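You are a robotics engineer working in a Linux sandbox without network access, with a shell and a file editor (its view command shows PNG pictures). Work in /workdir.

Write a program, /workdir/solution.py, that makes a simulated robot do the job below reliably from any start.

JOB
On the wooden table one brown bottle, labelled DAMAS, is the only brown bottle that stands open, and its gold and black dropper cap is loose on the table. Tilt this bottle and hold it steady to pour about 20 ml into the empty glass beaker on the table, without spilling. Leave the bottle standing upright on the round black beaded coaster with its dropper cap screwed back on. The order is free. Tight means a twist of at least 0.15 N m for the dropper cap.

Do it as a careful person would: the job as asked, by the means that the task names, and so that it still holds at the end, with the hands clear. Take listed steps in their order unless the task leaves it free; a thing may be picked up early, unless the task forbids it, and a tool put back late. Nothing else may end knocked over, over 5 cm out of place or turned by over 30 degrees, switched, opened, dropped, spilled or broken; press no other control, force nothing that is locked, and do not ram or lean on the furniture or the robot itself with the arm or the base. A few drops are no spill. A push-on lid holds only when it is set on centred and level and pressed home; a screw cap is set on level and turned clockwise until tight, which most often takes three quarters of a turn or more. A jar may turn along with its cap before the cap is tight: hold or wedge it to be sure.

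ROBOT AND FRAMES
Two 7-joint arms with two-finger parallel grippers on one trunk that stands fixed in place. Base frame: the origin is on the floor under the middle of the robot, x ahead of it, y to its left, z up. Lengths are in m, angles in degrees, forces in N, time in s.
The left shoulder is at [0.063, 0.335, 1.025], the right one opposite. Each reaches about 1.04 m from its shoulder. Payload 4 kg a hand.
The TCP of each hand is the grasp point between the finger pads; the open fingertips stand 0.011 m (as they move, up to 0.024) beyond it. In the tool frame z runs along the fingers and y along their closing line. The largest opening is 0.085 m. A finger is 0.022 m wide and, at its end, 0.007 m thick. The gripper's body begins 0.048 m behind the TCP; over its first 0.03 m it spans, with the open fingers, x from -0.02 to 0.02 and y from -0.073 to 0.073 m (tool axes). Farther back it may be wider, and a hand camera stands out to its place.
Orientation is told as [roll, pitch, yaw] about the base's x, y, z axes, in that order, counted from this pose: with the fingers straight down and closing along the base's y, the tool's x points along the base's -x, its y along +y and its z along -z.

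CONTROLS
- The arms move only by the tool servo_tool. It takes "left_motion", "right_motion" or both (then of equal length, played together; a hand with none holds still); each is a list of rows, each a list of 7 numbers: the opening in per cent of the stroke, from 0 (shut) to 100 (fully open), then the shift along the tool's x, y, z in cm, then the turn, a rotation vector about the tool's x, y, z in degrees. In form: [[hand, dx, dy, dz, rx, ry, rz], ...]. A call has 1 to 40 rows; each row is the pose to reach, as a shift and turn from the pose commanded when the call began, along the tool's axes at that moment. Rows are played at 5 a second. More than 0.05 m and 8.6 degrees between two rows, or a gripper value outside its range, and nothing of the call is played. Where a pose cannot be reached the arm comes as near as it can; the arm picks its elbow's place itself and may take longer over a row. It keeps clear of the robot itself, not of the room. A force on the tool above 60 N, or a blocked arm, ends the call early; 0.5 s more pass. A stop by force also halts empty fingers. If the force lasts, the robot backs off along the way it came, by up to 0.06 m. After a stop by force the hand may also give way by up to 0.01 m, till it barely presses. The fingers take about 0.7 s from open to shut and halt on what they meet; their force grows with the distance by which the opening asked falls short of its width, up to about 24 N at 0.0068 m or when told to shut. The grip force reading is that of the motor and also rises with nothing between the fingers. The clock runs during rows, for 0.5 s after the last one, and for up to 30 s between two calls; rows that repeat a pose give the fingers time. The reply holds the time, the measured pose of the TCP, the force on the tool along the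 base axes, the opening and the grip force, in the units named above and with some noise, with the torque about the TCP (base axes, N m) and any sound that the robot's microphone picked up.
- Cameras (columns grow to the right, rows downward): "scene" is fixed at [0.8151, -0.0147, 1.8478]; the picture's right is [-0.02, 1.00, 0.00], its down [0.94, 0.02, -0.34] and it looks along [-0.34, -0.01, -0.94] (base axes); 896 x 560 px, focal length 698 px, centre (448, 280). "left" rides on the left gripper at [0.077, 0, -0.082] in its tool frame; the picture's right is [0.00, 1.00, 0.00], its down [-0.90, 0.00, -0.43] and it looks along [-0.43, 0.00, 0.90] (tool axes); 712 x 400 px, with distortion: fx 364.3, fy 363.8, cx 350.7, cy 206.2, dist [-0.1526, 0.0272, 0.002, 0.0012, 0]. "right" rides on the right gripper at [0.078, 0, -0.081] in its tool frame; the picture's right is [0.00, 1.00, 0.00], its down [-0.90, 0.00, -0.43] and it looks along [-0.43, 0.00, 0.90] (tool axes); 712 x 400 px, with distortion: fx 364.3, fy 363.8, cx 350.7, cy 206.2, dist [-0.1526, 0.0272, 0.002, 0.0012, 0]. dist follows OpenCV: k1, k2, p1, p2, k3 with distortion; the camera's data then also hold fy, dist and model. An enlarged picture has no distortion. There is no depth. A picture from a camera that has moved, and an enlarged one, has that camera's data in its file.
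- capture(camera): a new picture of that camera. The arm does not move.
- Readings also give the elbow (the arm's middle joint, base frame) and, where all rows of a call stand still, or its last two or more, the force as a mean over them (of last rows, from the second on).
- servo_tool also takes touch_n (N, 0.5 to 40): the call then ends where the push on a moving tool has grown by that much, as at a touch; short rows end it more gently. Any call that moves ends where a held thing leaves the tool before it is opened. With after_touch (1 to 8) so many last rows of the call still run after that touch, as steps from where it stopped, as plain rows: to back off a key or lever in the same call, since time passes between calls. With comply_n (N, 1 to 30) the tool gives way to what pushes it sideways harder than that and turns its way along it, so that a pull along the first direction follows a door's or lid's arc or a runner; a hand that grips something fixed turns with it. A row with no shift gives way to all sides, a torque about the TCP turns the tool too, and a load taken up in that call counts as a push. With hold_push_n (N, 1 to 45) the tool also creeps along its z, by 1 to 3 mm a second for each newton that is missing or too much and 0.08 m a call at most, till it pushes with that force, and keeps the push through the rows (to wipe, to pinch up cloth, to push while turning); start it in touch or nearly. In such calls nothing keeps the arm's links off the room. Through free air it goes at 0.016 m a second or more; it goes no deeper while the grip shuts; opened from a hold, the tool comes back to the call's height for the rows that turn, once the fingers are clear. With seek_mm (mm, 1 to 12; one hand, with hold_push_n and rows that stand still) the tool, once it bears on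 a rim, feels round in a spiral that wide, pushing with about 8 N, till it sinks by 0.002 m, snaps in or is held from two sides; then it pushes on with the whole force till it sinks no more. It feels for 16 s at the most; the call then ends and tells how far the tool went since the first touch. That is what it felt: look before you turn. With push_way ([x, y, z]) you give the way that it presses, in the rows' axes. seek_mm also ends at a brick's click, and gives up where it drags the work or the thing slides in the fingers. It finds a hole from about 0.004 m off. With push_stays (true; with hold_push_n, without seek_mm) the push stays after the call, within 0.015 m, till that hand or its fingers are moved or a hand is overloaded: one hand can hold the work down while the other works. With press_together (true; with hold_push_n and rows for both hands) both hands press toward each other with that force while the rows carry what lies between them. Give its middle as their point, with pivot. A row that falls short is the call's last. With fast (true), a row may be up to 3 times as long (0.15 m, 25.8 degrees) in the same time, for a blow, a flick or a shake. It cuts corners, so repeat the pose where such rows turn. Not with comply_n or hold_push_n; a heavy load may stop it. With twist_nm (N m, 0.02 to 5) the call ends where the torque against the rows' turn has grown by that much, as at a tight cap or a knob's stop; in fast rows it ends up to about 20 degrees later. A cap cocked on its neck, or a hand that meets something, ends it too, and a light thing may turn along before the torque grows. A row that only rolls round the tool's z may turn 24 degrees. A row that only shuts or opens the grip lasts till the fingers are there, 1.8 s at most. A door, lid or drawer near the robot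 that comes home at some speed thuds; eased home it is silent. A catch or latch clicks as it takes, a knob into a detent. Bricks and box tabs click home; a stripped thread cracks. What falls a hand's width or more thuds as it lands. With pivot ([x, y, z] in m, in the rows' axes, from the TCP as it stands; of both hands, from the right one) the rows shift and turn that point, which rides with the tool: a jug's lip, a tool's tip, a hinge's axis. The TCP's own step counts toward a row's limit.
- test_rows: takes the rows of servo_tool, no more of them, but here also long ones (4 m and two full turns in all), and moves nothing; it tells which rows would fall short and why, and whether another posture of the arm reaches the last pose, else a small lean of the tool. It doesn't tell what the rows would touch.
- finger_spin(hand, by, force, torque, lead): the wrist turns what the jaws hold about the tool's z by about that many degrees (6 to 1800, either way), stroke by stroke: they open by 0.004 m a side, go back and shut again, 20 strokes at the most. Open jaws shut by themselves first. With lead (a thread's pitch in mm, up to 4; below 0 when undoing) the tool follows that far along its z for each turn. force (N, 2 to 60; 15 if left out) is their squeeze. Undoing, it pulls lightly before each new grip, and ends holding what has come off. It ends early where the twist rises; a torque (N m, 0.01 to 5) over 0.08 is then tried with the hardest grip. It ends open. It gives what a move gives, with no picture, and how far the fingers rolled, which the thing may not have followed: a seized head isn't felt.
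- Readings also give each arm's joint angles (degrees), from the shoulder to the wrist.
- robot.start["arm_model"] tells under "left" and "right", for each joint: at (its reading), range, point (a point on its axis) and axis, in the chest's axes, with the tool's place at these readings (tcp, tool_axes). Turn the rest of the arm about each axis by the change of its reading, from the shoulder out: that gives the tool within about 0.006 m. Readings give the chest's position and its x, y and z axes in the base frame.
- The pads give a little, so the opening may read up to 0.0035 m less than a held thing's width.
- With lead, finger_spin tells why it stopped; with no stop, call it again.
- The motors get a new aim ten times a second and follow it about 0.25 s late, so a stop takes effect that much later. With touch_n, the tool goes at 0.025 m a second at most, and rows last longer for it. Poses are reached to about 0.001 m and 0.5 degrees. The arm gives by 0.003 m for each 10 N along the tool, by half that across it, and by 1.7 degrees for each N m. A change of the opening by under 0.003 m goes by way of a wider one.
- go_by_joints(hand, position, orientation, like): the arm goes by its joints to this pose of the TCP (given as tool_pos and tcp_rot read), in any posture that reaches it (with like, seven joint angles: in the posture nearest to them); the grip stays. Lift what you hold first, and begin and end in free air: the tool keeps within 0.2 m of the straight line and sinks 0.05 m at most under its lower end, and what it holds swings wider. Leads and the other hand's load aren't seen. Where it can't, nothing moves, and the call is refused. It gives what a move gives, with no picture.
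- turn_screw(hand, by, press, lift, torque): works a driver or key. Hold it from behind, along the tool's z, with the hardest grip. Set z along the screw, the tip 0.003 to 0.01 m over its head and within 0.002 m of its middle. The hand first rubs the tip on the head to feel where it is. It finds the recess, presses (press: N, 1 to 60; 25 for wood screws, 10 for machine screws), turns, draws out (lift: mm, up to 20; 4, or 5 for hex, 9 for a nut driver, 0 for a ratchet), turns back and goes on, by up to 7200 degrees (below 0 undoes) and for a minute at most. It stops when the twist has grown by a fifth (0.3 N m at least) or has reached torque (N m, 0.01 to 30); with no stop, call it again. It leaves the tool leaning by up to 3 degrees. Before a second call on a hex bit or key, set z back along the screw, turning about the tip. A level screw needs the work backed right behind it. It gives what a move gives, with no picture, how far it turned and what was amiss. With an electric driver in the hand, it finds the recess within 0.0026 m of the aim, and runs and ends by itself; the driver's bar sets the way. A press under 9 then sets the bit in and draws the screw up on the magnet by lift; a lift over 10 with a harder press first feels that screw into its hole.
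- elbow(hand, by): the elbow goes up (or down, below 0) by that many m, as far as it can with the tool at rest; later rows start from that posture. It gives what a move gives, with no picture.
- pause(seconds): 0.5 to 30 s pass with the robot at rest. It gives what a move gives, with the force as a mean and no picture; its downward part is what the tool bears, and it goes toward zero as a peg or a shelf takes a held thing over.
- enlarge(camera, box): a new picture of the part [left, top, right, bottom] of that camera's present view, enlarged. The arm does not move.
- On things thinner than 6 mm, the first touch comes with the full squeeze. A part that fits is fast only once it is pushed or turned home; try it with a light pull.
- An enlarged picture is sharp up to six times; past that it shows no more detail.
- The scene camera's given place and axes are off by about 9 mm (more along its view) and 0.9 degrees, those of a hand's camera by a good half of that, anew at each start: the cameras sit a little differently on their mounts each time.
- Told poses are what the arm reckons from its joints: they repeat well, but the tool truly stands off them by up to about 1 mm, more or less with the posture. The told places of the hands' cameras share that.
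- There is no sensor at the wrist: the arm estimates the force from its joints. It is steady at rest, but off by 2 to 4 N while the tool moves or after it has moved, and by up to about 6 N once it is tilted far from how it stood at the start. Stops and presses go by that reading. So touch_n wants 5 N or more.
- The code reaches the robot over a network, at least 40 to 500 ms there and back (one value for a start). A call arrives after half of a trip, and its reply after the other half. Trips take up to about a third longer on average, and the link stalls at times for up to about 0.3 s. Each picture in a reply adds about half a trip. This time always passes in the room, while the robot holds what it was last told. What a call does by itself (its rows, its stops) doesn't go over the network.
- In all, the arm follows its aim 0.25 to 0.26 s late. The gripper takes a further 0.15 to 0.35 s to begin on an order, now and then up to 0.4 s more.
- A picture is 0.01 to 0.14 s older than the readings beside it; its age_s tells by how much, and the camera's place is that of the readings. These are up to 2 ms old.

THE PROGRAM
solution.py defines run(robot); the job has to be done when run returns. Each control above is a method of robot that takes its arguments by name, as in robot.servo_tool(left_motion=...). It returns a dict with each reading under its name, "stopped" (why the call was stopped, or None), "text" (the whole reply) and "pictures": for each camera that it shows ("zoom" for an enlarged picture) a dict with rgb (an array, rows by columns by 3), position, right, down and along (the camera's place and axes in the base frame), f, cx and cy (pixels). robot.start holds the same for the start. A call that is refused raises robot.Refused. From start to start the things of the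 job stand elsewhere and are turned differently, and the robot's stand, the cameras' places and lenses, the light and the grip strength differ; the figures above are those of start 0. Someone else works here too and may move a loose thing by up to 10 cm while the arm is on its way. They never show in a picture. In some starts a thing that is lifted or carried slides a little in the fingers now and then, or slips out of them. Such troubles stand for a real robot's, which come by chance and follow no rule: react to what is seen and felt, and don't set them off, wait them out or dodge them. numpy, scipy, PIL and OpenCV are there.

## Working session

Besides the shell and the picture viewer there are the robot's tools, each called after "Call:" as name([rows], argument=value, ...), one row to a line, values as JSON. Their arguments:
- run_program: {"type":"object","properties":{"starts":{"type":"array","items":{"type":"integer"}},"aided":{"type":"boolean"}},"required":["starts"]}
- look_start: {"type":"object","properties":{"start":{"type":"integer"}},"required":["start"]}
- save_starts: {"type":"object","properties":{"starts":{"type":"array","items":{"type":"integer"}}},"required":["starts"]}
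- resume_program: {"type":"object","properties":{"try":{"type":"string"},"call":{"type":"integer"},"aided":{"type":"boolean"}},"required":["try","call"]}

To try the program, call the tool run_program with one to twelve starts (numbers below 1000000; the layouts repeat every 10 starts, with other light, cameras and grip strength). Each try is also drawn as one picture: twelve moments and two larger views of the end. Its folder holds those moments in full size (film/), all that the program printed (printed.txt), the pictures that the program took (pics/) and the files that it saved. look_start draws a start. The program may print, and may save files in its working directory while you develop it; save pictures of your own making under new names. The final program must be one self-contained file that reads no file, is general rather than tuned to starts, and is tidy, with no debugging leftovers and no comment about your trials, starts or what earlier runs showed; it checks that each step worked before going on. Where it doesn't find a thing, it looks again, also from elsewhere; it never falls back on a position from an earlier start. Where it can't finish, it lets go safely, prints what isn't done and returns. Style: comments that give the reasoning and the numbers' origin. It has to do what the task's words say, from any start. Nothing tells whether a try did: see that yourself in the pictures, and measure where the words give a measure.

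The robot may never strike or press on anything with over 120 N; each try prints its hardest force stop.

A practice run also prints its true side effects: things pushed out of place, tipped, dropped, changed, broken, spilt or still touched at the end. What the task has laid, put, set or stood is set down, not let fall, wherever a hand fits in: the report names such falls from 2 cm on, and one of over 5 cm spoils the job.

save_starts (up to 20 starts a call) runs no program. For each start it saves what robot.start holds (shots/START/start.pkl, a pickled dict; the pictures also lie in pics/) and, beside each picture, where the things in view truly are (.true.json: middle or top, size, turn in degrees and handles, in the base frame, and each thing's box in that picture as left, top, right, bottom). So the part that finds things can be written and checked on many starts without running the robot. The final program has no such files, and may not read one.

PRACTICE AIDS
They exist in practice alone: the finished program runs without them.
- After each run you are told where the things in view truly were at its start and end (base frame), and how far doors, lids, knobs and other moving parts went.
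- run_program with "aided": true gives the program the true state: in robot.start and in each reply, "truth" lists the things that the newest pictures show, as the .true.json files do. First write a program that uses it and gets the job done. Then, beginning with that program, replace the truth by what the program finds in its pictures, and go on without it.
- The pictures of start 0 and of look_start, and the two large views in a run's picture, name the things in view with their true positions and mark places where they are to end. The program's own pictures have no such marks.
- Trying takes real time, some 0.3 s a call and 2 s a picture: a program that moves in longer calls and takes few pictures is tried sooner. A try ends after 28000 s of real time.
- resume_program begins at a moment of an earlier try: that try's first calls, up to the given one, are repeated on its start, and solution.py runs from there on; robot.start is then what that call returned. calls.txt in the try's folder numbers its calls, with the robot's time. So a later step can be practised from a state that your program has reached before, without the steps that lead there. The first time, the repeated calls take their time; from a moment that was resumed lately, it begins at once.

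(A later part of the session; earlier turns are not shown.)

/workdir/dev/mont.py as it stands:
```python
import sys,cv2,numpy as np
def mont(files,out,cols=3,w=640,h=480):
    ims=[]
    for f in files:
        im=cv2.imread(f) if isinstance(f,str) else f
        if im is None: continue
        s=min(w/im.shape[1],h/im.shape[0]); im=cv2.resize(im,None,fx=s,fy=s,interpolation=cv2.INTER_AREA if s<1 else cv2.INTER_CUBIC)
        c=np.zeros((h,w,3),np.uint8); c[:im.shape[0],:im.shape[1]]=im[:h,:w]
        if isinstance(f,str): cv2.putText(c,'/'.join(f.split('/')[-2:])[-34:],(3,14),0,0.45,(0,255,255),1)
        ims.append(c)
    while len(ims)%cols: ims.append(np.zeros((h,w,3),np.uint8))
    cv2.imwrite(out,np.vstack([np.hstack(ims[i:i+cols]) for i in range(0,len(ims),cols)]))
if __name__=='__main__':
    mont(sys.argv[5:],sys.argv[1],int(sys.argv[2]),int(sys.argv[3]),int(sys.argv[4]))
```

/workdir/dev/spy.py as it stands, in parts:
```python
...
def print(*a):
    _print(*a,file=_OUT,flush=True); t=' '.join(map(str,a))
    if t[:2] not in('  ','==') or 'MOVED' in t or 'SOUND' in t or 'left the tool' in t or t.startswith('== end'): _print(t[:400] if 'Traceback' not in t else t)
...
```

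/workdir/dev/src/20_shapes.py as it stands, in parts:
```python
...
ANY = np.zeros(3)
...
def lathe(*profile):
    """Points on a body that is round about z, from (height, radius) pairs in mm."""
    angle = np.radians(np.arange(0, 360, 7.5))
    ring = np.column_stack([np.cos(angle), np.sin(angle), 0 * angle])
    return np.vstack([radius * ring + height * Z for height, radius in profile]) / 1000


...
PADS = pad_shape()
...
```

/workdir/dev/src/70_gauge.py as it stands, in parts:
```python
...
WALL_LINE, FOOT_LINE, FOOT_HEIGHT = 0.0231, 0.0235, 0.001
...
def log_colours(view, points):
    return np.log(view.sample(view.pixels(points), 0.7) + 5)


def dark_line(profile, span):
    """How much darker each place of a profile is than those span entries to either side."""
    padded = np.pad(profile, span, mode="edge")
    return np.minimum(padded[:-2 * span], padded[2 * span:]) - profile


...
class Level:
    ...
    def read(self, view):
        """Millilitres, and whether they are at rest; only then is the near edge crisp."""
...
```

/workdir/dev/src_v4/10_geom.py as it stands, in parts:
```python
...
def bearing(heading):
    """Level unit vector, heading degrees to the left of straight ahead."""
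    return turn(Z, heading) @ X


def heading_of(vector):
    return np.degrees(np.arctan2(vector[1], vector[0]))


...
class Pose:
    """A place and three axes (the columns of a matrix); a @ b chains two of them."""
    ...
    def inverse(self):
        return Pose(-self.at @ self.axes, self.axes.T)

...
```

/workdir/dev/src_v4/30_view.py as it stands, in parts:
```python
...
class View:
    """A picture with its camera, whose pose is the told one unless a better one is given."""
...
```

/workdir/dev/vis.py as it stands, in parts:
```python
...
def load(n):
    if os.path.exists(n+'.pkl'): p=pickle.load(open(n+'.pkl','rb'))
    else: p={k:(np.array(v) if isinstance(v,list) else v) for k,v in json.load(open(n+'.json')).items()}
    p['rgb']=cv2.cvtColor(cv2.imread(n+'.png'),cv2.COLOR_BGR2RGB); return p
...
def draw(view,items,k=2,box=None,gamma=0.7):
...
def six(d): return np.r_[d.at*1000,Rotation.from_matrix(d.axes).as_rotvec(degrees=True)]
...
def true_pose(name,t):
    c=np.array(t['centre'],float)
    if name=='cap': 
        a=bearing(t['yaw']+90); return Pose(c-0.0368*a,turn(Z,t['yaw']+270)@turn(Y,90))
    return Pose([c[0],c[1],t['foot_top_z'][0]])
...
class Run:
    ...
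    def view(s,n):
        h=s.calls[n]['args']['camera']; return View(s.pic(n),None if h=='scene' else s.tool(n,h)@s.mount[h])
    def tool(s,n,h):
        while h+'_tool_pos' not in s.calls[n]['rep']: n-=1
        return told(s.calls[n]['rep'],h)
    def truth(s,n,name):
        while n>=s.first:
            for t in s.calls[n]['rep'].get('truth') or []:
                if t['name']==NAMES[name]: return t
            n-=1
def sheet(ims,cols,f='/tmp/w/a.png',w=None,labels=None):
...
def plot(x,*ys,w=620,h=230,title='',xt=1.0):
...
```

View /tmp/w/a.png

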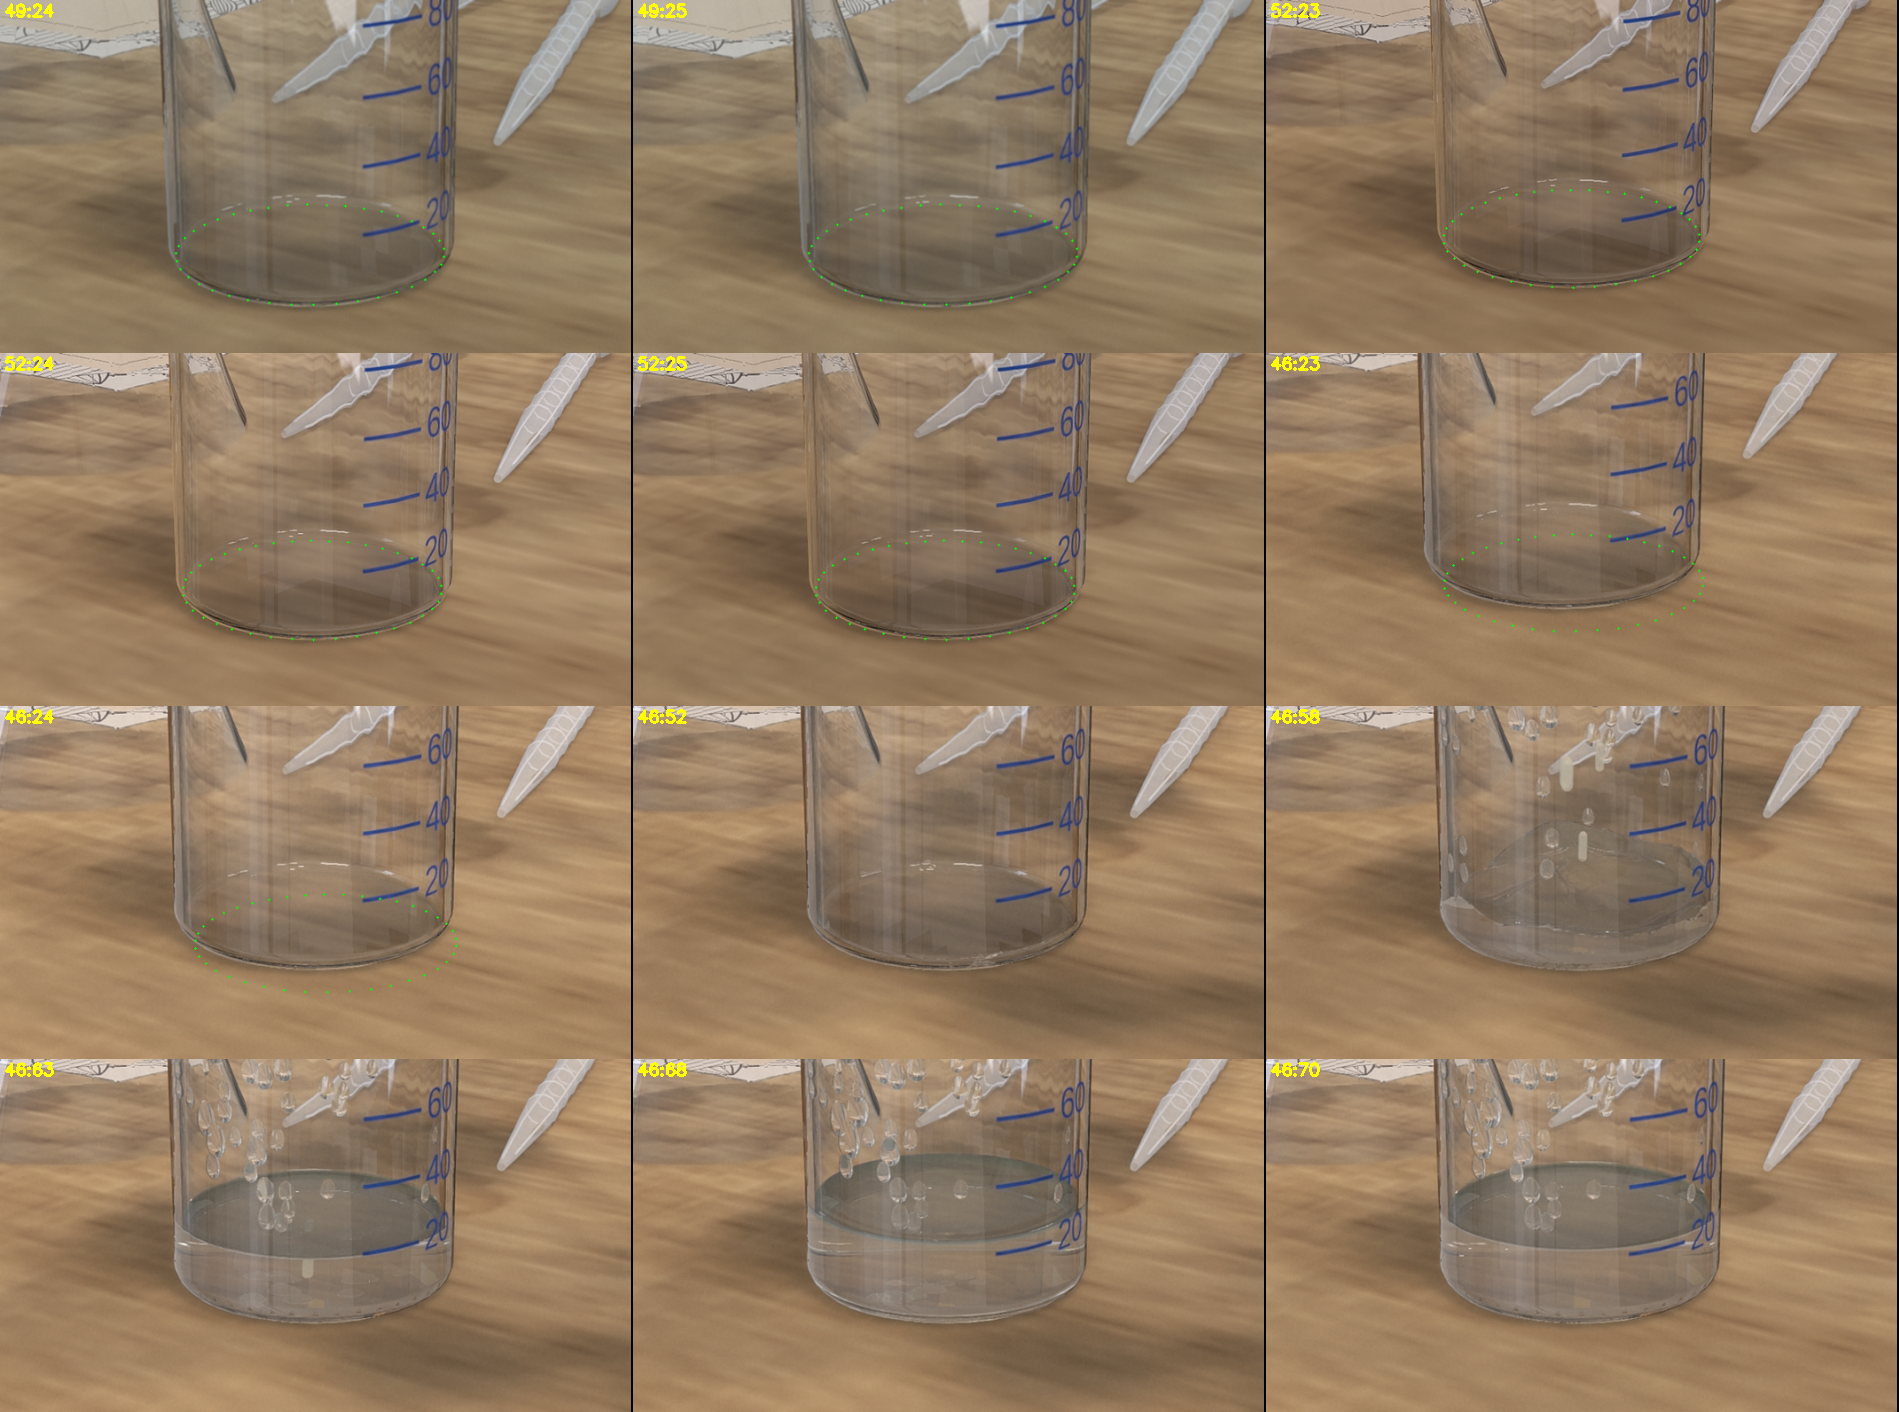

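```bash
cd /workdir; grep -E "sight left" runs/016_start46/spy.txt | cut -c1-150; cat > /tmp/w/q6.py <<'E'
exec(open('/workdir/dev/vis.py').read())
ims=[];lab=[]
for d in sorted(glob.glob('runs/01[456]_*')):
    R=Run(d[5:]); out=[]
    for h in('left','right'):
        p=R.calls[0]['rep']['pictures'][h]; f=sorted(glob.glob(d+f'/pics/*_{h}.png'))[0]
        if not os.path.basename(f).startswith('000'): f=None
        T=R.tool(0,h); told_=T.inverse()@Pose(p['position'],np.column_stack([p[k] for k in('right','down','along')]))
        out.append(six(told_.inverse()@R.mount[h]).round(1))
    b=[e for e in R.events if e['name']=='@beaker']
    print(d[5:],*out,b and np.round(1e3*(b[0]['foot']-true_pose('beaker',b[0]['truth']).at),1),f)
E
python3 /tmp/w/q6.py; ls runs/016_start46 runs/016_start46/pics | head -30
```

```text
  [88 154s] sight left cap True err [ 0.1  0.4 -0.5] sup [[0.74, 0.73, 0.39, 0.67], [0.74, 0.73, 0.4, 0.67], [0.74, 0.73, 0.4, 0.67]] at [0.6403 0.160
  [90 157s] sight left cap True err [-0.2  0.8 -0.5] sup [[0.79, 0.77, 0.27, 0.79], [0.79, 0.77, 0.27, 0.79], [0.31, 0.16, 0.12, 0.02]] at [0.64   0.1
  [113 194s] sight left bottle True err [ 0.6 -1.5 -0.5] sup [[0.53, 0.83, 0.51], [0.53, 0.83, 0.51], [0.53, 0.83, 0.51]] at [0.6006 0.2795 0.94  ]  c
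  [135 280s] sight left coaster True err [ 0.7  1.3 -0.5] sup [[0.45], [0.45], [0.44]] at [ 0.6027 -0.0627  0.94  ]  cpu 0.07
014_start20 [-5.6  3.6 -4.1  0.1 -0.1  0.3] [ 1.4 -5.   8.5  0.  -0.5  0.2] [-0.3  0.6  1.1] runs/014_start20/pics/000_right.png
014_start21 [-0.4  0.1  5.6 -0.2 -0.7 -0. ] [ 1.5 -5.7  1.1 -0.2 -0.2 -0.6] [ 1.1 -1.7 -0.2] runs/014_start21/pics/000_right.png
014_start22 [-6.3 -5.6 -6.1  0.   0.2 -0. ] [ 2.3  1.4  5.9  0.3 -0.5 -0.4] [ 0.2 -0.6  0.8] runs/014_start22/pics/000_right.png
014_start24 [ 2.4 -3.2  2.2  0.2  0.3  0.2] [-2.9 -0.2 -2.7  0.1  0.6  0.3] [-0.1 -0.4 -0.2] runs/014_start24/pics/000_right.png
014_start25 [ 2.6  1.9  5.7 -0.4 -0.2  0. ] [ 0.9 -0.8 -5.3  0.4 -0.1 -0.3] [-0.9 -1.  -0.2] runs/014_start25/pics/000_right.png
014_start26 [-2.5 -5.3  4.   0.3  0.4  0.3] [-3.8  2.4 10.7 -0.2 -0.1 -0.2] [] runs/014_start26/pics/000_right.png
014_start27 [ 4.3 -0.7 -5.4  0.2  0.4 -0.3] [-2.8  0.3  7.7  0.1  0.5 -0.1] [-0.9 -2.  -0.6] runs/014_start27/pics/000_right.png
014_start28 [ 1.2  7.  -2.6  0.2 -0.3  0.2] [ 3.1  1.7 11.5  0.3 -0.  -0. ] [-0.2 -0.8  0. ] runs/014_start28/pics/000_right.png
014_start29 [ 1.1  0.3 -5.6 -0.1 -0.1  0.1] [-3.9 -0.8 -1.8 -0.6  0.5 -0.4] [ 0.2 -0.2  0.1] runs/014_start29/pics/000_right.png
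014_start31 [ 1.9  0.6  5.  -0.1 -0.3  0.2] [ 0.4  1.4  3.6  0.2 -0.1  0.3] [ 0.4 -0.3  0.4] runs/014_start31/pics/000_right.png
014_start32 [ 2.1  2.4 -2.5  0.7 -0.2 -0. ] [-0.6  3.9 -1.7  0.2  0.5 -0.1] [-0.  -0.5 -0.2] runs/014_start32/pics/000_right.png
014_start33 [ 4.8 -4.  -1.4  0.3  0.1 -0.4] [ 1.8  3.4  1.3  0.1  0.2 -0.3] [ 1.2 -0.9  1.6] runs/014_start33/pics/000_right.png
015_start24 [ 2.4 -3.2  2.2  0.2  0.3  0.2] [-2.9 -0.2 -2.7  0.1  0.6  0.3] [] runs/015_start24/pics/000_right.png
015_start28 [ 1.2  7.  -2.6  0.2 -0.3  0.2] [ 3.1  1.7 11.5  0.3 -0.  -0. ] [] runs/015_start28/pics/000_right.png
015_start34 [-1.2  1.4 -0.2  0.5  0.2 -0.3] [-0.8 -3.1 -3.  -0.3  0.3 -0.6] [] runs/015_start34/pics/000_right.png
015_start35 [ 0.1 -0.7  4.3 -0.3 -0.4 -0.5] [ 2.2 -4.8 -4.5  0.6  0.   0.5] [] runs/015_start35/pics/000_right.png
015_start36 [-0.1 -3.1  8.2 -0.1  0.1 -0.1] [-0.1  4.5  5.1  0.1 -0.1 -0.1] [] runs/015_start36/pics/000_right.png
015_start37 [ 1.3  2.7 -0.7 -0.3 -0.  -0.4] [ 5.8  2.8  1.3  0.7 -0.1 -0.3] [] runs/015_start37/pics/000_right.png
015_start38 [ 2.7  0.2 -7.4  0.   0.2 -0.5] [-2.2 -1.7 -7.5 -0.1  0.3  0.4] [] runs/015_start38/pics/000_right.png
015_start39 [ 2.5  4.6 -3.6  0.   0.2 -0.1] [4.3 2.2 3.6 0.1 0.3 0.3] [] runs/015_start39/pics/000_right.png
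015_start40 [ 3.  -1.2  3.8  0.4  0.1 -0.3] [ 4.8 -0.  -1.1  0.1  0.3  0.2] [] runs/015_start40/pics/000_right.png
015_start41 [-1.1 -2.2 -3.9  0.4  0.2  0.1] [ 5.6 -1.  -6.1  0.1  0.2 -0.1] [] runs/015_start41/pics/000_right.png
015_start42 [ 4.3 -1.9  1.1 -1.2  0.3 -0.1] [ 8.2 -0.5 -7.9  0.5  0.1 -0.1] [] runs/015_start42/pics/000_right.png
015_start43 [-1.2  6.6 -4.8 -0.3  0.2 -0.1] [-1.3 -7.   4.2  0.3 -0.7 -0.3] [] runs/015_start43/pics/000_right.png
016_start44 [-3.6  4.5  1.3 -0.  -0.5  0.3] [-3.6 -3.3 -0.2  0.6  0.6 -0.2] [-0.8  0.   0.2] runs/016_start44/pics/000_right.png
016_start45 [ 0.5 -0.6 -4.1 -0.2 -0.   0.4] [0.5 0.  6.4 0.1 0.4 0.4] [ 0.1 -0.7  1. ] runs/016_start45/pics/000_right.png
016_start46 [ 1.   0.1 -1.1 -0.1 -0.2  0.2] [-2.1 -0.3  1.9 -0.2 -0.2 -0.2] [ 2.7 -0.5  4.1] runs/016_start46/pics/000_right.png
016_start47 [ 5.  -1.3 -6.4 -0.6  0.3 -0.3] [-0.3  3.3 11.8 -0.  -0.   0.2] [0.6 0.6 0.7] runs/016_start47/pics/000_right.png
016_start48 [ 3.2 -0.7 -7.4  0.2  0.2  0.1] [ 4.5 -3.2  3.6  0.3 -0.4  0.1] [-0.2 -1.2 -0.5] runs/016_start48/pics/000_right.png
016_start49 [ 0.5  5.7 -0.8 -0.1  0.4  0.6] [-1.2 -2.6 -2.2 -0.9 -0.1  0.1] [-0.1 -0.8 -0.3] runs/016_start49/pics/000_right.png
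016_start50 [ 6.6  1.1  2.4  0.   0.2 -0.2] [-7.  -1.4 -2.6  0.3 -0.1 -0.7] [0.6 0.9 0.4] runs/016_start50/pics/000_right.png
016_start51 [ 1.4  0.4  1.6 -0.2 -0.2  0.2] [ 1.   7.2 -1.7  0.7  0.2 -0.2] [-2.  -2.2 -0.6] runs/016_start51/pics/000_right.png
016_start52 [ 1.1  4.7 -1.4  0.2 -0.2  0. ] [-1.6  0.5 -4.   0.5  0.2 -0.2] [ 0.2 -0.7  0.6] runs/016_start52/pics/000_right.png
016_start53 [ 3.3 -0.2 -6.7  0.2  0.4  0.1] [-1.6  7.4 -2.  -0.3  0.   0.1] [-0.1 -0.4  1.1] runs/016_start53/pics/000_right.png
016_start54 [ 0.3 -2.3 -5.8  0.2 -0.4  0.5] [ 0.8 -6.5  2.2  0.3 -0.4  0.5] [ 0.8 -1.8  1.1] runs/016_start54/pics/000_right.png
016_start55 [ 0.7 -0.8 -5.6  0.3 -0.1 -0.4] [-1.9  5.3  5.4 -0.2  0.2 -0.4] [ 0.4 -2.1  0.5] runs/016_start55/pics/000_right.png
runs/016_start46:
calls.txt
film
film.png
log.pkl
pics
printed.txt
solution.py
spy.txt

runs/016_start46/pics:
000_left.json
000_left.png
000_right.json
000_right.png
000_scene.json
000_scene.png
001_scene.json
001_scene.png
014_right.json
014_right.png
017_right.json
017_right.png
021_right.json
021_right.png
023_right.json
023_right.png
028_left.json
028_left.png
029_zoom.json
```

```bash
cd /workdir; cat > /tmp/w/q7.py <<'E'
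exec(open('/workdir/dev/vis.py').read())
cam=lambda p: Pose(p['position'],np.column_stack([p[k] for k in('right','down','along')]))
al=[]
for d in sorted(glob.glob('runs/01[46]_*')):
    R=Run(d[5:]); out=[]
    tm={h:R.tool(0,h).inverse()@cam(R.calls[0]['rep']['pictures'][h]) for h in('left','right')}
    for n,e in R.calls.items():
        if e['name'] in('capture','enlarge') and e['args']['camera']!='scene':
            h=e['args']['camera']; (c,p),=e['rep']['pictures'].items()
            df=six((R.tool(n,h)@tm[h]).inverse()@cam(p))
            if e['name']=='enlarge': df[3:]=0
            al.append(df)
            if np.abs(df[:3]).max()>0.7 or np.abs(df[3:]).max()>0.2: out.append((n,h[0],df.round(1)))
    if out: print(d[5:],out[:4])
print(np.percentile(np.abs(al),[50,90,99],axis=0))
R=Run('016_start46'); 
for n in range(19,27):
    e=R.calls[n]; print(n,e['name'],e['rep'].get('time_s'),e['rep'].get('left_tool_pos'),e['rep'].get('left_tcp_rot'),e['rep'].get('left_joint angles'),e['rep'].get('left_wrist_force'))
R=Run('016_start52'); e=R.calls[21]; print(e['rep'].get('left_tool_pos'),e['rep'].get('left_tcp_rot'),e['rep'].get('left_joint angles'))
E
python3 /tmp/w/q7.py
```

```text
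014_start20 [(10, 'r', array([ 0.3, -1.3, -0.3,  0.1,  0.1,  0.1])), (12, 'r', array([ 0.5, -1. ,  0.1,  0.1,  0.1,  0. ])), (15, 'r', array([ 0.4, -1. ,  0.2,  0.1, -0. , -0. ])), (17, 'r', array([ 0.2, -1. ,  0.1,  0.1,  0.1,  0. ]))]
014_start21 [(10, 'r', array([ 1.6, -0.4, -0.1,  0.1, -0.1, -0. ])), (12, 'r', array([ 1.6, -0.6, -0.4,  0.1, -0.1, -0. ])), (15, 'r', array([ 1.7, -0.4, -0. ,  0.1, -0. , -0. ])), (17, 'r', array([ 1.5, -0.5, -0.1,  0.1, -0. ,  0. ]))]
014_start22 [(10, 'r', array([ 1.3,  0.8, -0.8,  0.2, -0.1, -0.1])), (12, 'r', array([ 0.9,  1.1, -0.9,  0.1, -0.1, -0.1])), (15, 'r', array([ 1.3,  0.7, -0.6,  0.1, -0.1, -0. ])), (17, 'r', array([ 0.9,  1.1, -0.2,  0.1, -0. , -0. ]))]
014_start24 [(10, 'r', array([-1.4,  0.8,  0.2,  0. ,  0. ,  0. ])), (12, 'r', array([-1.7,  1. ,  0.6,  0. , -0.1, -0. ])), (15, 'r', array([-1.6,  1. ,  0.6,  0. ,  0.1,  0. ])), (17, 'r', array([-1.6,  1.3,  0.5,  0. ,  0.1,  0. ]))]
014_start25 [(9, 'r', array([ 0.7, -1.3, -0.2,  0.2,  0.1,  0. ])), (11, 'r', array([ 0.8, -1.1, -0.3,  0.1,  0.1, -0. ])), (14, 'r', array([ 0.4, -1. , -0.4,  0.2,  0.1, -0. ])), (16, 'r', array([ 0.5, -0.9,  0.2,  0.2,  0.2, -0. ]))]
014_start26 [(10, 'r', array([ 0.2, -1.3,  0.4, -0.1,  0.1,  0.1])), (12, 'r', array([ 0.1, -1.1,  0.4, -0.1,  0.2,  0.1])), (15, 'r', array([ 0.1, -1.4,  0.4, -0.1,  0.1,  0. ])), (17, 'r', array([ 0.2, -1.2,  0.7, -0.1,  0.1,  0. ]))]
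014_start27 [(10, 'r', array([-1.1,  0.5, -0.2,  0.1,  0. , -0. ])), (12, 'r', array([-1.4,  0.4,  0.1,  0. ,  0. , -0. ])), (15, 'r', array([-1.6,  0.9,  0.1,  0.1,  0. , -0.1])), (17, 'r', array([-1.4,  0.7,  0.2,  0.1,  0.1,  0. ]))]
014_start28 [(10, 'r', array([-0.2,  1.3, -0.1,  0.1, -0. , -0. ])), (12, 'r', array([-0.5,  1.3, -0.1, -0. , -0.1, -0.1])), (15, 'r', array([-0.5,  0.9, -0.1,  0. , -0.1, -0.1])), (17, 'r', array([-0.4,  1.2,  0. ,  0.1, -0.1, -0.1]))]
014_start29 [(10, 'r', array([-2. ,  0.1,  0.9, -0.2, -0.1,  0. ])), (12, 'r', array([-2.2,  0.1,  0.7, -0.2, -0.1,  0.1])), (15, 'r', array([-2.3,  0. ,  0.8, -0.2, -0.2,  0. ])), (17, 'r', array([-2.1,  0.2,  1.1, -0.1, -0.2,  0. ]))]
014_start31 [(10, 'r', array([ 1.9,  0.6, -0.4,  0.1,  0. , -0. ])), (12, 'r', array([ 2. ,  1.1, -0.3,  0.1,  0. , -0. ])), (15, 'r', array([ 1.9,  0.8, -0.4,  0. ,  0. , -0. ])), (17, 'r', array([ 2.2,  0.1,  0.1, -0. ,  0.1,  0. ]))]
014_start32 [(10, 'r', array([ 2. ,  0.5, -0.3, -0. ,  0. ,  0. ])), (12, 'r', array([ 2.1,  0.6, -0.3, -0. , -0. , -0. ])), (15, 'r', array([ 1.9,  0.4, -0.3, -0. , -0.1, -0.1])), (17, 'r', array([ 1.9,  0.1, -0.3, -0. , -0. , -0.1]))]
014_start33 [(10, 'r', array([-0.9,  0.9, -0.1, -0.1,  0.2, -0.1])), (12, 'r', array([-1.3,  1. , -0. , -0.1,  0.3, -0.1])), (15, 'r', array([-0.9,  1. , -0.1, -0. ,  0.3, -0.1])), (17, 'r', array([-1.2,  1.5,  0.2, -0.1,  0.3, -0.1]))]
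016_start44 [(11, 'r', array([-1.4, -0.4,  0.5,  0.1,  0.1,  0.1])), (13, 'r', array([-1.4, -1.1,  0.3,  0. ,  0.1,  0. ])), (16, 'r', array([-1.6, -1. ,  0.3,  0.1,  0.1,  0. ])), (18, 'r', array([-1.8, -1. ,  0.1,  0.1,  0.1,  0.1]))]
016_start45 [(11, 'r', array([-1.3,  0.9, -0.7,  0. , -0. ,  0.1])), (13, 'r', array([-1.6,  1. , -0.7,  0. , -0. ,  0. ])), (16, 'r', array([-1.4,  0.8, -0.5, -0. , -0. ,  0. ])), (18, 'r', array([-1.4,  1.3, -0.4, -0. , -0. ,  0. ]))]
016_start46 [(11, 'r', array([ 1.4, -0.7, -0.5, -0. ,  0.1,  0. ])), (13, 'r', array([ 1.3, -0.5, -0.2, -0. ,  0.1, -0. ])), (16, 'r', array([ 1.7, -0.5, -0.3, -0. ,  0.1, -0. ])), (18, 'r', array([ 1.7, -0.8, -0.5,  0. ,  0.1, -0. ]))]
016_start47 [(11, 'r', array([-0.4, -1.2,  0.5,  0.1, -0.1,  0. ])), (13, 'r', array([-0.3, -1.2,  0.2,  0.1, -0.1,  0. ])), (16, 'r', array([-0.4, -1.2,  0.5,  0.1, -0. ,  0. ])), (18, 'r', array([-0.3, -1.1,  0.5,  0.1, -0.1, -0. ]))]
016_start48 [(11, 'r', array([ 1.7,  1.2, -0.3,  0. ,  0.1,  0. ])), (13, 'r', array([ 1.6,  0.5, -0.7, -0. ,  0.1, -0. ])), (16, 'r', array([ 1.5,  0.8, -0.5, -0. ,  0.1, -0.1])), (18, 'r', array([ 1.5,  1. , -0.3, -0.1,  0. , -0. ]))]
016_start49 [(11, 'r', array([-0.6, -1.5,  0.2, -0. , -0. , -0. ])), (13, 'r', array([-0.5, -1.6,  0.5, -0.1, -0. , -0. ])), (16, 'r', array([-0.5, -1.7,  0.5, -0.1, -0.1, -0. ])), (18, 'r', array([-0.3, -2.1,  0.4, -0.1, -0. , -0. ]))]
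016_start50 [(11, 'r', array([-0.5, -1.5,  0.3,  0. , -0.2, -0.1])), (13, 'r', array([-0.9, -1.1,  0.3,  0. , -0.1, -0. ])), (16, 'r', array([-0.6, -1.4,  0.3, -0. , -0.2, -0. ])), (18, 'r', array([-0.8, -1.3,  0.5, -0. , -0.1, -0. ]))]
016_start51 [(11, 'r', array([ 1.5,  0.3, -0.5,  0. ,  0. ,  0. ])), (13, 'r', array([ 1.5,  0.3, -0.3, -0.1,  0.1,  0. ])), (16, 'r', array([ 1.4,  0.2, -0.3,  0. , -0. , -0. ])), (18, 'r', array([ 1.7,  0.6, -0.1,  0. ,  0.1,  0. ]))]
016_start52 [(11, 'r', array([-1.5, -0.7,  0.5,  0.1,  0.3, -0. ])), (13, 'r', array([-1.3, -0.5,  0.6,  0.2,  0.3, -0. ])), (16, 'r', array([-1.3, -0.6,  0.5,  0.1,  0.2, -0.1])), (18, 'r', array([-1.3, -0.4,  0.8,  0.1,  0.2, -0.1]))]
016_start53 [(11, 'r', array([-1.1,  1.3,  0.5,  0. ,  0.1,  0. ])), (13, 'r', array([-1.2,  0.7,  0.4, -0.1,  0. , -0. ])), (16, 'r', array([-1.2,  0.8, -0. , -0. ,  0. ,  0. ])), (18, 'r', array([-1.3,  1. ,  0.3, -0. ,  0. ,  0. ]))]
016_start54 [(11, 'r', array([-1.4,  1.6, -0.2,  0. ,  0.1, -0. ])), (13, 'r', array([-1.3,  1.9, -0.5,  0.1,  0.1, -0. ])), (16, 'r', array([-1.6,  1.2, -0.1,  0.1,  0.1, -0. ])), (18, 'r', array([-1.3,  1.7,  0.2,  0.1,  0.1, -0.1]))]
016_start55 [(11, 'r', array([-1.1,  1.1, -0.1, -0.1, -0. , -0.1])), (13, 'r', array([-0.9,  1.2, -0.4, -0.1,  0. , -0.1])), (16, 'r', array([-1.1,  1.2, -0.2, -0.1,  0.1, -0. ])), (18, 'r', array([-1.1,  1.3,  0.1, -0.1,  0. , -0.1]))]
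[[0.6531 0.5311 0.3358 0.0152 0.0194 0.0097]
 [1.4704 1.2811 0.7969 0.1012 0.1283 0.0649]
 [2.0671 1.863  1.0844 0.1889 0.2681 0.1279]]
19 servo_tool 46.8 [0.5, 0.2799, 1.2602] [0.1, -44.9, -55.0] [-10.1, 3.4, 13.5, 80.4, -44.6, 86.4, -102.6] [1.0, 0.6, 0.1]
20 servo_tool 50.9 [0.5, 0.2799, 1.2602] [0.1, -44.9, -55.0] [-10.1, 3.4, 13.5, 80.4, -44.6, 86.3, -102.6] [0.2, -0.4, 0.8]
21 servo_tool 54.2 [0.7168, 0.0762, 1.0464] [-0.2, -45.3, -55.0] [7.3, 34.8, -0.7, 75.0, -45.9, 46.2, -106.9] [-0.9, 0.8, -0.6]
22 capture None None None None None
23 enlarge None None None None None
24 enlarge None None None None None
25 capture None None None None None
26 servo_tool 59.5 [0.7168, 0.0763, 1.0463] [-0.2, -45.3, -55.0] [7.3, 34.8, -0.7, 75.0, -45.9, 46.1, -106.9] [1.9, 0.6, 1.9]
[0.7179, 0.0766, 1.0441] [-0.1, -45.3, -54.9] [6.4, 35.0, -2.4, 75.1, -44.7, 45.2, -107.6]
```

```bash
cd /workdir; cat > /tmp/w/q8.py <<'E'
exec(open('/workdir/dev/vis.py').read())
cam=lambda p: Pose(p['position'],np.column_stack([p[k] for k in('right','down','along')]))
ims=[]
for s in (46,52):
    R=Run(f'016_start{s}'); tm=R.tool(0,'left').inverse()@cam(R.calls[0]['rep']['pictures']['left'])
    for n in (22,23,24):
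        (c,p),=R.calls[n]['rep']['pictures'].items(); print(s,n,six((R.tool(n,'left')@tm).inverse()@cam(p)).round(2),{k:v for k,v in p.items() if k in('f','fy','cx','cy','age_s')},R.calls[n]['args'])
    v=R.view(22); b=true_pose('beaker',R.truth(22,'beaker')); print(R.truth(22,'beaker'))
    ims.append(draw(v,[(PADS,R.tool(22,'left'),(0,255,0)),([(lathe((0,25),(73,25)),ANY)],b,(0,255,0))],k=2))
    print([ (e['n'],e['foot']) for e in R.events if e['name']=='@beaker'])
sheet(ims,2)
E
python3 /tmp/w/q8.py
```

```text
46 22 [-0.8  -0.25 -0.3  -0.05  0.04  0.  ] {'f': 364.3, 'cx': 350.7, 'cy': 206.2, 'fy': 363.8, 'age_s': 0.037} {'camera': 'left'}
46 23 [-0.69 -0.4  -0.42 -0.04  0.06 -0.  ] {'f': 1800.5, 'cx': 337.0, 'cy': 229.9, 'age_s': 0.031} {'camera': 'left', 'box': [307, 160, 402, 240]}
46 24 [-0.69 -0.3  -0.45 -0.05  0.07 -0.  ] {'f': 1821.9, 'cx': 316.5, 'cy': 222.6, 'age_s': 0.021} {'camera': 'left', 'box': [312, 162, 405, 241]}
{'name': 'glass beaker', 'centre': [0.81, -0.05, 0.977], 'size': [0.054, 0.054, 0.073], 'yaw': -90.0, 'tilt': 0, 'foot_top_z': [0.94, 1.013]}
[(24, array([ 0.8127, -0.0505,  0.9441]))]
52 22 [-0.67  0.28  0.04 -0.04  0.14  0.02] {'f': 364.3, 'cx': 350.7, 'cy': 206.2, 'fy': 363.8, 'age_s': 0.029} {'camera': 'left'}
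52 23 [-0.73  0.3   0.12 -0.04  0.16  0.03] {'f': 1777.3, 'cx': 344.6, 'cy': 227.0, 'age_s': 0.016} {'camera': 'left', 'box': [306, 160, 400, 241]}
52 24 [-0.73  0.3   0.12 -0.04  0.16  0.03] {'f': 1800.5, 'cx': 337.0, 'cy': 229.9, 'age_s': 0.023} {'camera': 'left', 'box': [307, 160, 402, 240]}
{'name': 'glass beaker', 'centre': [0.81, -0.05, 0.977], 'size': [0.054, 0.054, 0.073], 'yaw': -90.0, 'tilt': 0, 'foot_top_z': [0.94, 1.013]}
[(41, array([ 0.8102, -0.0507,  0.9406]))]
```

View /tmp/w/a.png

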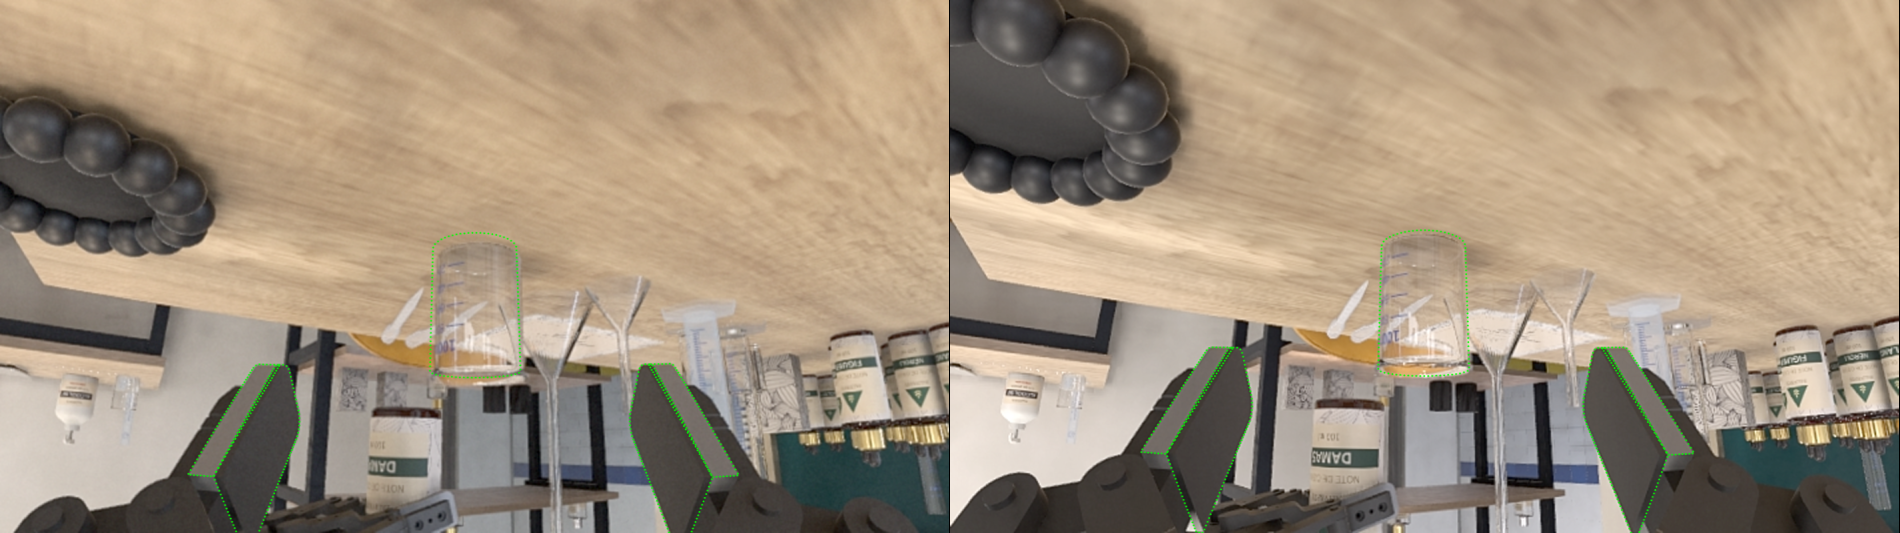

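```bash
cd /workdir; cat > /tmp/w/q9.py <<'E'
exec(open('/workdir/dev/vis.py').read())
import pickle
data=[]
for d in sorted(glob.glob('runs/01[346]_*')):
    R=Run(d[5:]); st={e['step']:e['n'] for e in R.events if e['name']=='@step'}
    ns=[n for n,e in R.calls.items() if e['name']=='enlarge' and e['args']['camera']=='left' and st.get('pour',0)<n<=st.get('park_bottle',1e9)]
    ns=ns[:3]+ns[3:][::-1][:9:2]
    for n in sorted(ns):
        v=R.view(n); v.rgb=v.rgb.astype(np.uint8)
        data.append((d[5:],n,v.__dict__|{'camera':(v.camera.at,v.camera.axes)},true_pose('beaker',R.truth(n,'beaker')).at))
pickle.dump(data,open('/tmp/w/glass.pkl','wb')); print(len(data))
E
python3 /tmp/w/q9.py
cat > /tmp/w/q10.py <<'E'
exec(open('/workdir/dev/vis.py').read())
data=pickle.load(open('/tmp/w/glass.pkl','rb'))
def mk(d):
    v=View.__new__(View); v.__dict__.update(d); v.rgb=v.rgb.astype(np.float32); v.camera=Pose(*d['camera']); return v
def test(fn):
    rng=np.random.default_rng(0); E=[]; bad={}
    for run,n,d,t in data:
        v=mk(d)
        for k in range(3):
            f=fn(v,t+np.r_[rng.uniform(-4,4,2),rng.uniform(-1,1)]/1e3)
            a=bearing(heading_of(t-v.camera.at))
            e=None if f is None else 1e3*np.array([(f-t)@a,(f-t)@np.cross(Z,a)])
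            if e is None or np.abs(e).max()>4.5: bad.setdefault(run,[]).append((n,None if e is None else round(e[0])))
            else: E.append(e)
    print(len(E),np.mean(E,0),np.std(E,0)); 
    for k,b in bad.items(): print(k,b)
if __name__=='__main__':
    test(locate_glass)
E
python3 /tmp/w/q10.py
```

```text
248
721 [ 1.0642 -0.3337] [0.8771 0.9342]
016_start49 [(23, 11), (23, 11), (23, 11), (24, 11), (24, 11), (24, 11), (25, 11), (25, 11), (25, 12)]
016_start52 [(25, 9), (25, 9)]
016_start53 [(23, 11), (24, 12), (28, 11), (28, 11), (28, 12), (69, 11), (69, 12), (75, 12), (83, 11), (83, 11), (87, 11), (87, 11)]
```

```bash
cd /workdir; cat > /tmp/w/q11.py <<'E'
__name__='x'
exec(open('/tmp/w/q10.py').read())
ims=[]
for run,n,d,t in data:
    if (run,n) in (('016_start49',24),('016_start53',24),('016_start52',24),('016_start45',25),('016_start50',24),('016_start48',24)):
        view=mk(d); guess=t; eye=view.camera.at
        side = bearing(heading_of(guess - eye) + 90)
        across, heights = np.arange(-0.042, 0.042, 0.0001), np.arange(0.010, 0.036, 0.0005)
        col=log_colours(view, guess + np.outer(across, side) + heights[:, None, None] * Z); tone=col.mean(-1)
        slope = np.median(np.gradient(tone, axis=1), axis=0)
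        line = np.maximum(dark_line(np.cumsum(slope), 7), 0)
        edge, unrest = (np.convolve(np.abs(slope), np.ones(span), "same") for span in (11, 31))
        walls = [np.sqrt((line + 0.1) * np.roll(edge, 19 * way)) - np.roll(unrest, 43 * way) for way in (1, -1)]
        pic=cv2.resize(np.clip(np.exp(col)*1.4,0,255).astype(np.uint8)[::-1,:,::-1],(940,130))
        ims.append(np.vstack([pic,plot(across*1e3,np.cumsum(slope),np.where(across<0,walls[0],walls[1]),line,w=940,h=260,title=f'{run} {n}',xt=2)]))
sheet(ims,2)
E
python3 /tmp/w/q11.py
```

```text
(no output)
```

View /tmp/w/a.png

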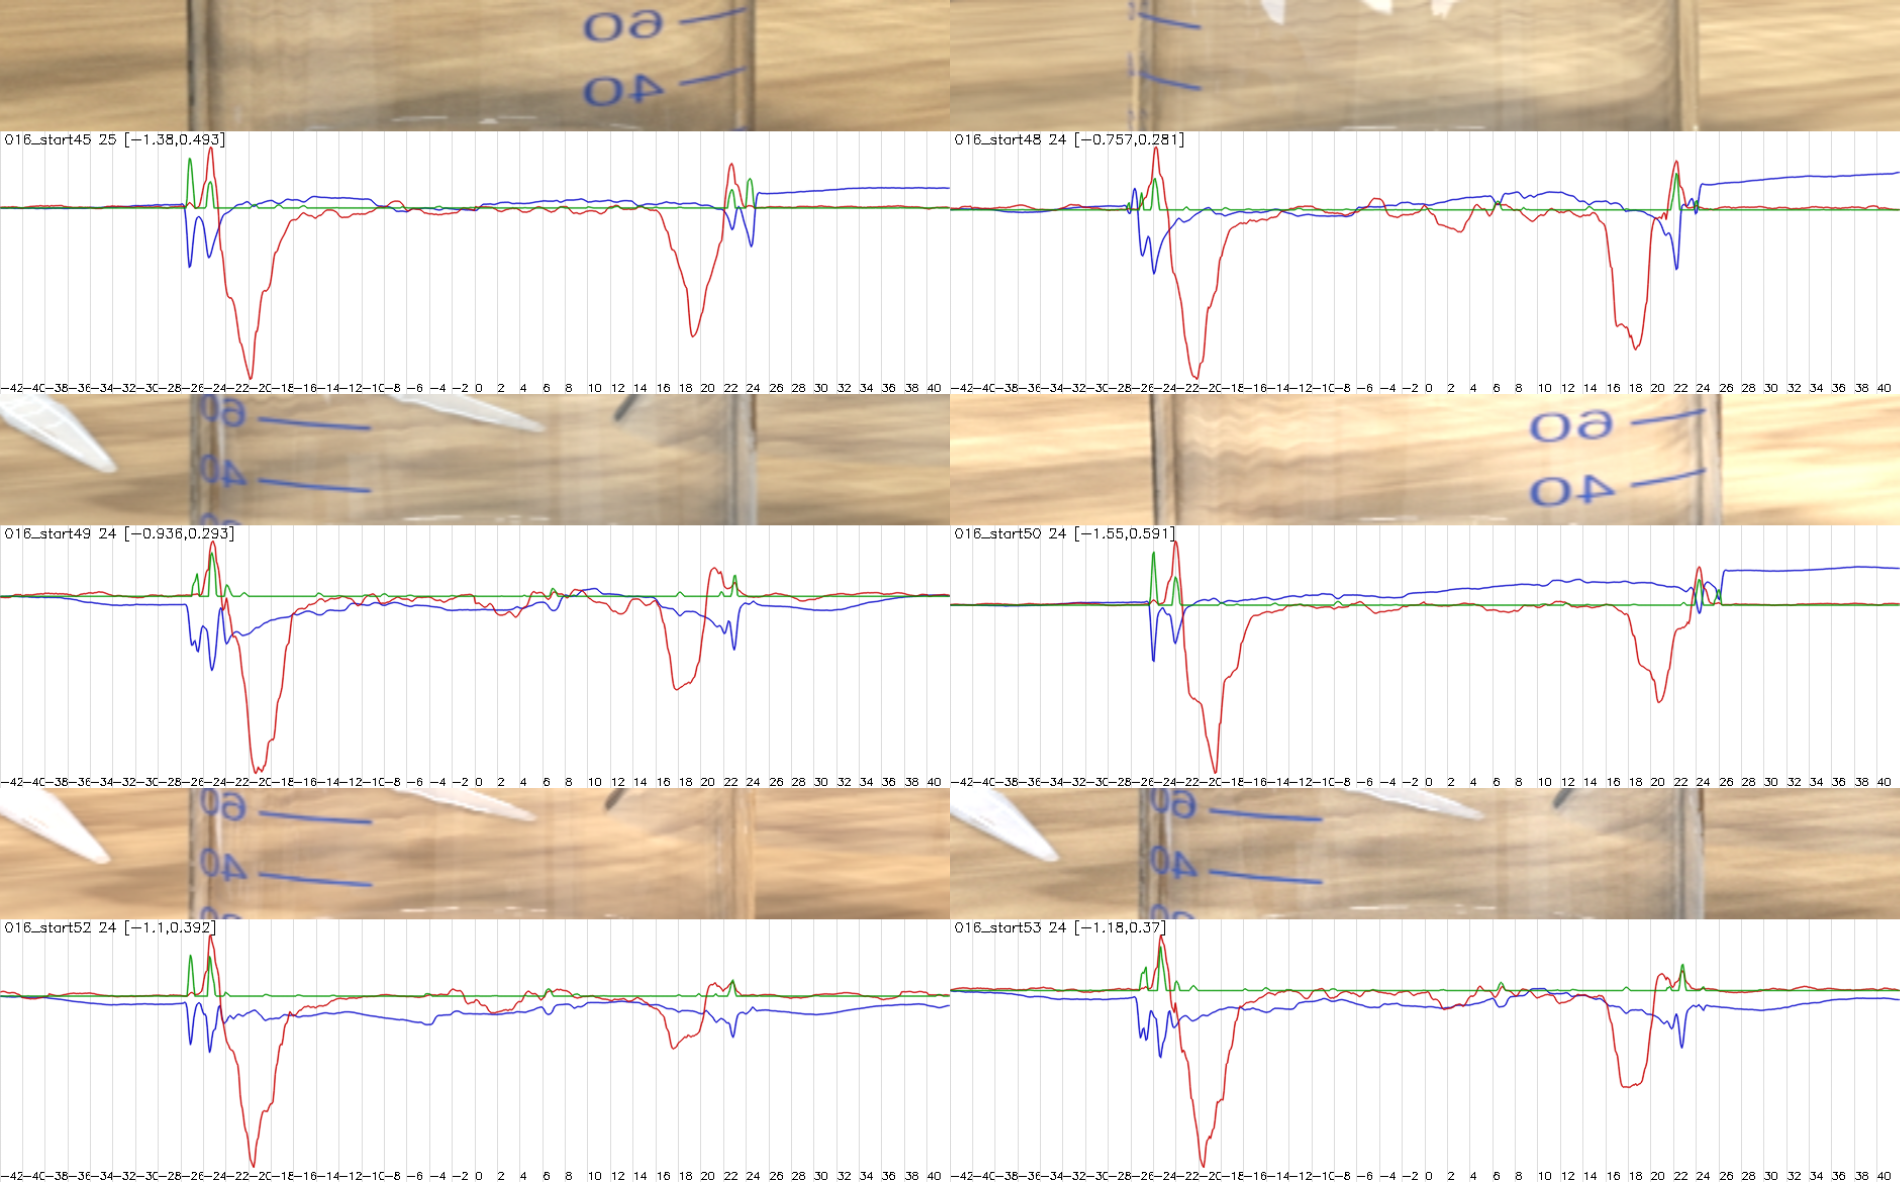

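```bash
cd /workdir; cat > /tmp/w/q12.py <<'E'
__name__='x'
exec(open('/tmp/w/q10.py').read())
def make(kc,l0,e0,ku=1.0,least=0.05):
  def lg(view, guess):
    eye = view.camera.at
    side = bearing(heading_of(guess - eye) + 90)
    across, heights = np.arange(-0.042, 0.042, 0.0001), np.arange(0.010, 0.036, 0.0005)
    colours = log_colours(view, guess + np.outer(across, side) + heights[:, None, None] * Z)
    grey, blue = (np.median(np.gradient(t, axis=1), axis=0) for t in (colours.mean(-1), colours[...,2]-colours[...,0]))
    line = np.maximum(dark_line(np.cumsum(grey), 7), 0)
    edge, unrest = (np.convolve(np.hypot(grey,kc*blue), np.ones(span), "same") for span in (11, 31))
    walls = [np.sqrt((line + l0) * (np.roll(edge, 19 * way)+e0)) - ku*np.roll(unrest, 43 * way) for way in (1, -1)]
    scales = (across - across[:, None]) / (2 * WALL_LINE)
    pairs = np.where(np.abs(scales - 1) < 0.07, walls[0][:, None] + walls[1], -1)
    first, second = np.unravel_index(pairs.argmax(), pairs.shape)
    W.append(min(walls[0][first], walls[1][second]))
    if W[-1] < least: return None
    foot = eye + (guess + (across[first] + across[second]) / 2 * side - eye) / scales[first, second]
    return foot
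  return lg
for a in ((1,0.1,0),(2,0.1,0),(1,0.05,0),(1,0.03,0.02),(2,0.04,0.0),(2,0.05,0.03,1.5)):
    W=[]; print('---',a); test(make(*a,least=-1)); print('walls',np.percentile(W,[0,1,5,50]).round(3))
E
python3 /tmp/w/q12.py
```

```text
--- (1, 0.1, 0)
744 [ 0.8605 -0.3254] [0.8498 0.9098]
walls [0.087 0.101 0.113 0.297]
--- (2, 0.1, 0)
744 [ 0.7784 -0.3273] [0.8587 0.9084]
walls [0.079 0.097 0.123 0.335]
--- (1, 0.05, 0)
744 [ 0.7097 -0.3182] [0.8361 0.9102]
walls [0.05  0.064 0.089 0.254]
--- (1, 0.03, 0.02)
744 [ 0.6409 -0.3161] [0.8479 0.9093]
walls [0.035 0.053 0.086 0.243]
--- (2, 0.04, 0.0)
744 [ 0.62   -0.3197] [0.8322 0.9078]
walls [0.028 0.049 0.084 0.28 ]
--- (2, 0.05, 0.03, 1.5)
744 [ 0.5941 -0.3189] [0.8368 0.9082]
walls [0.016 0.041 0.091 0.281]
```

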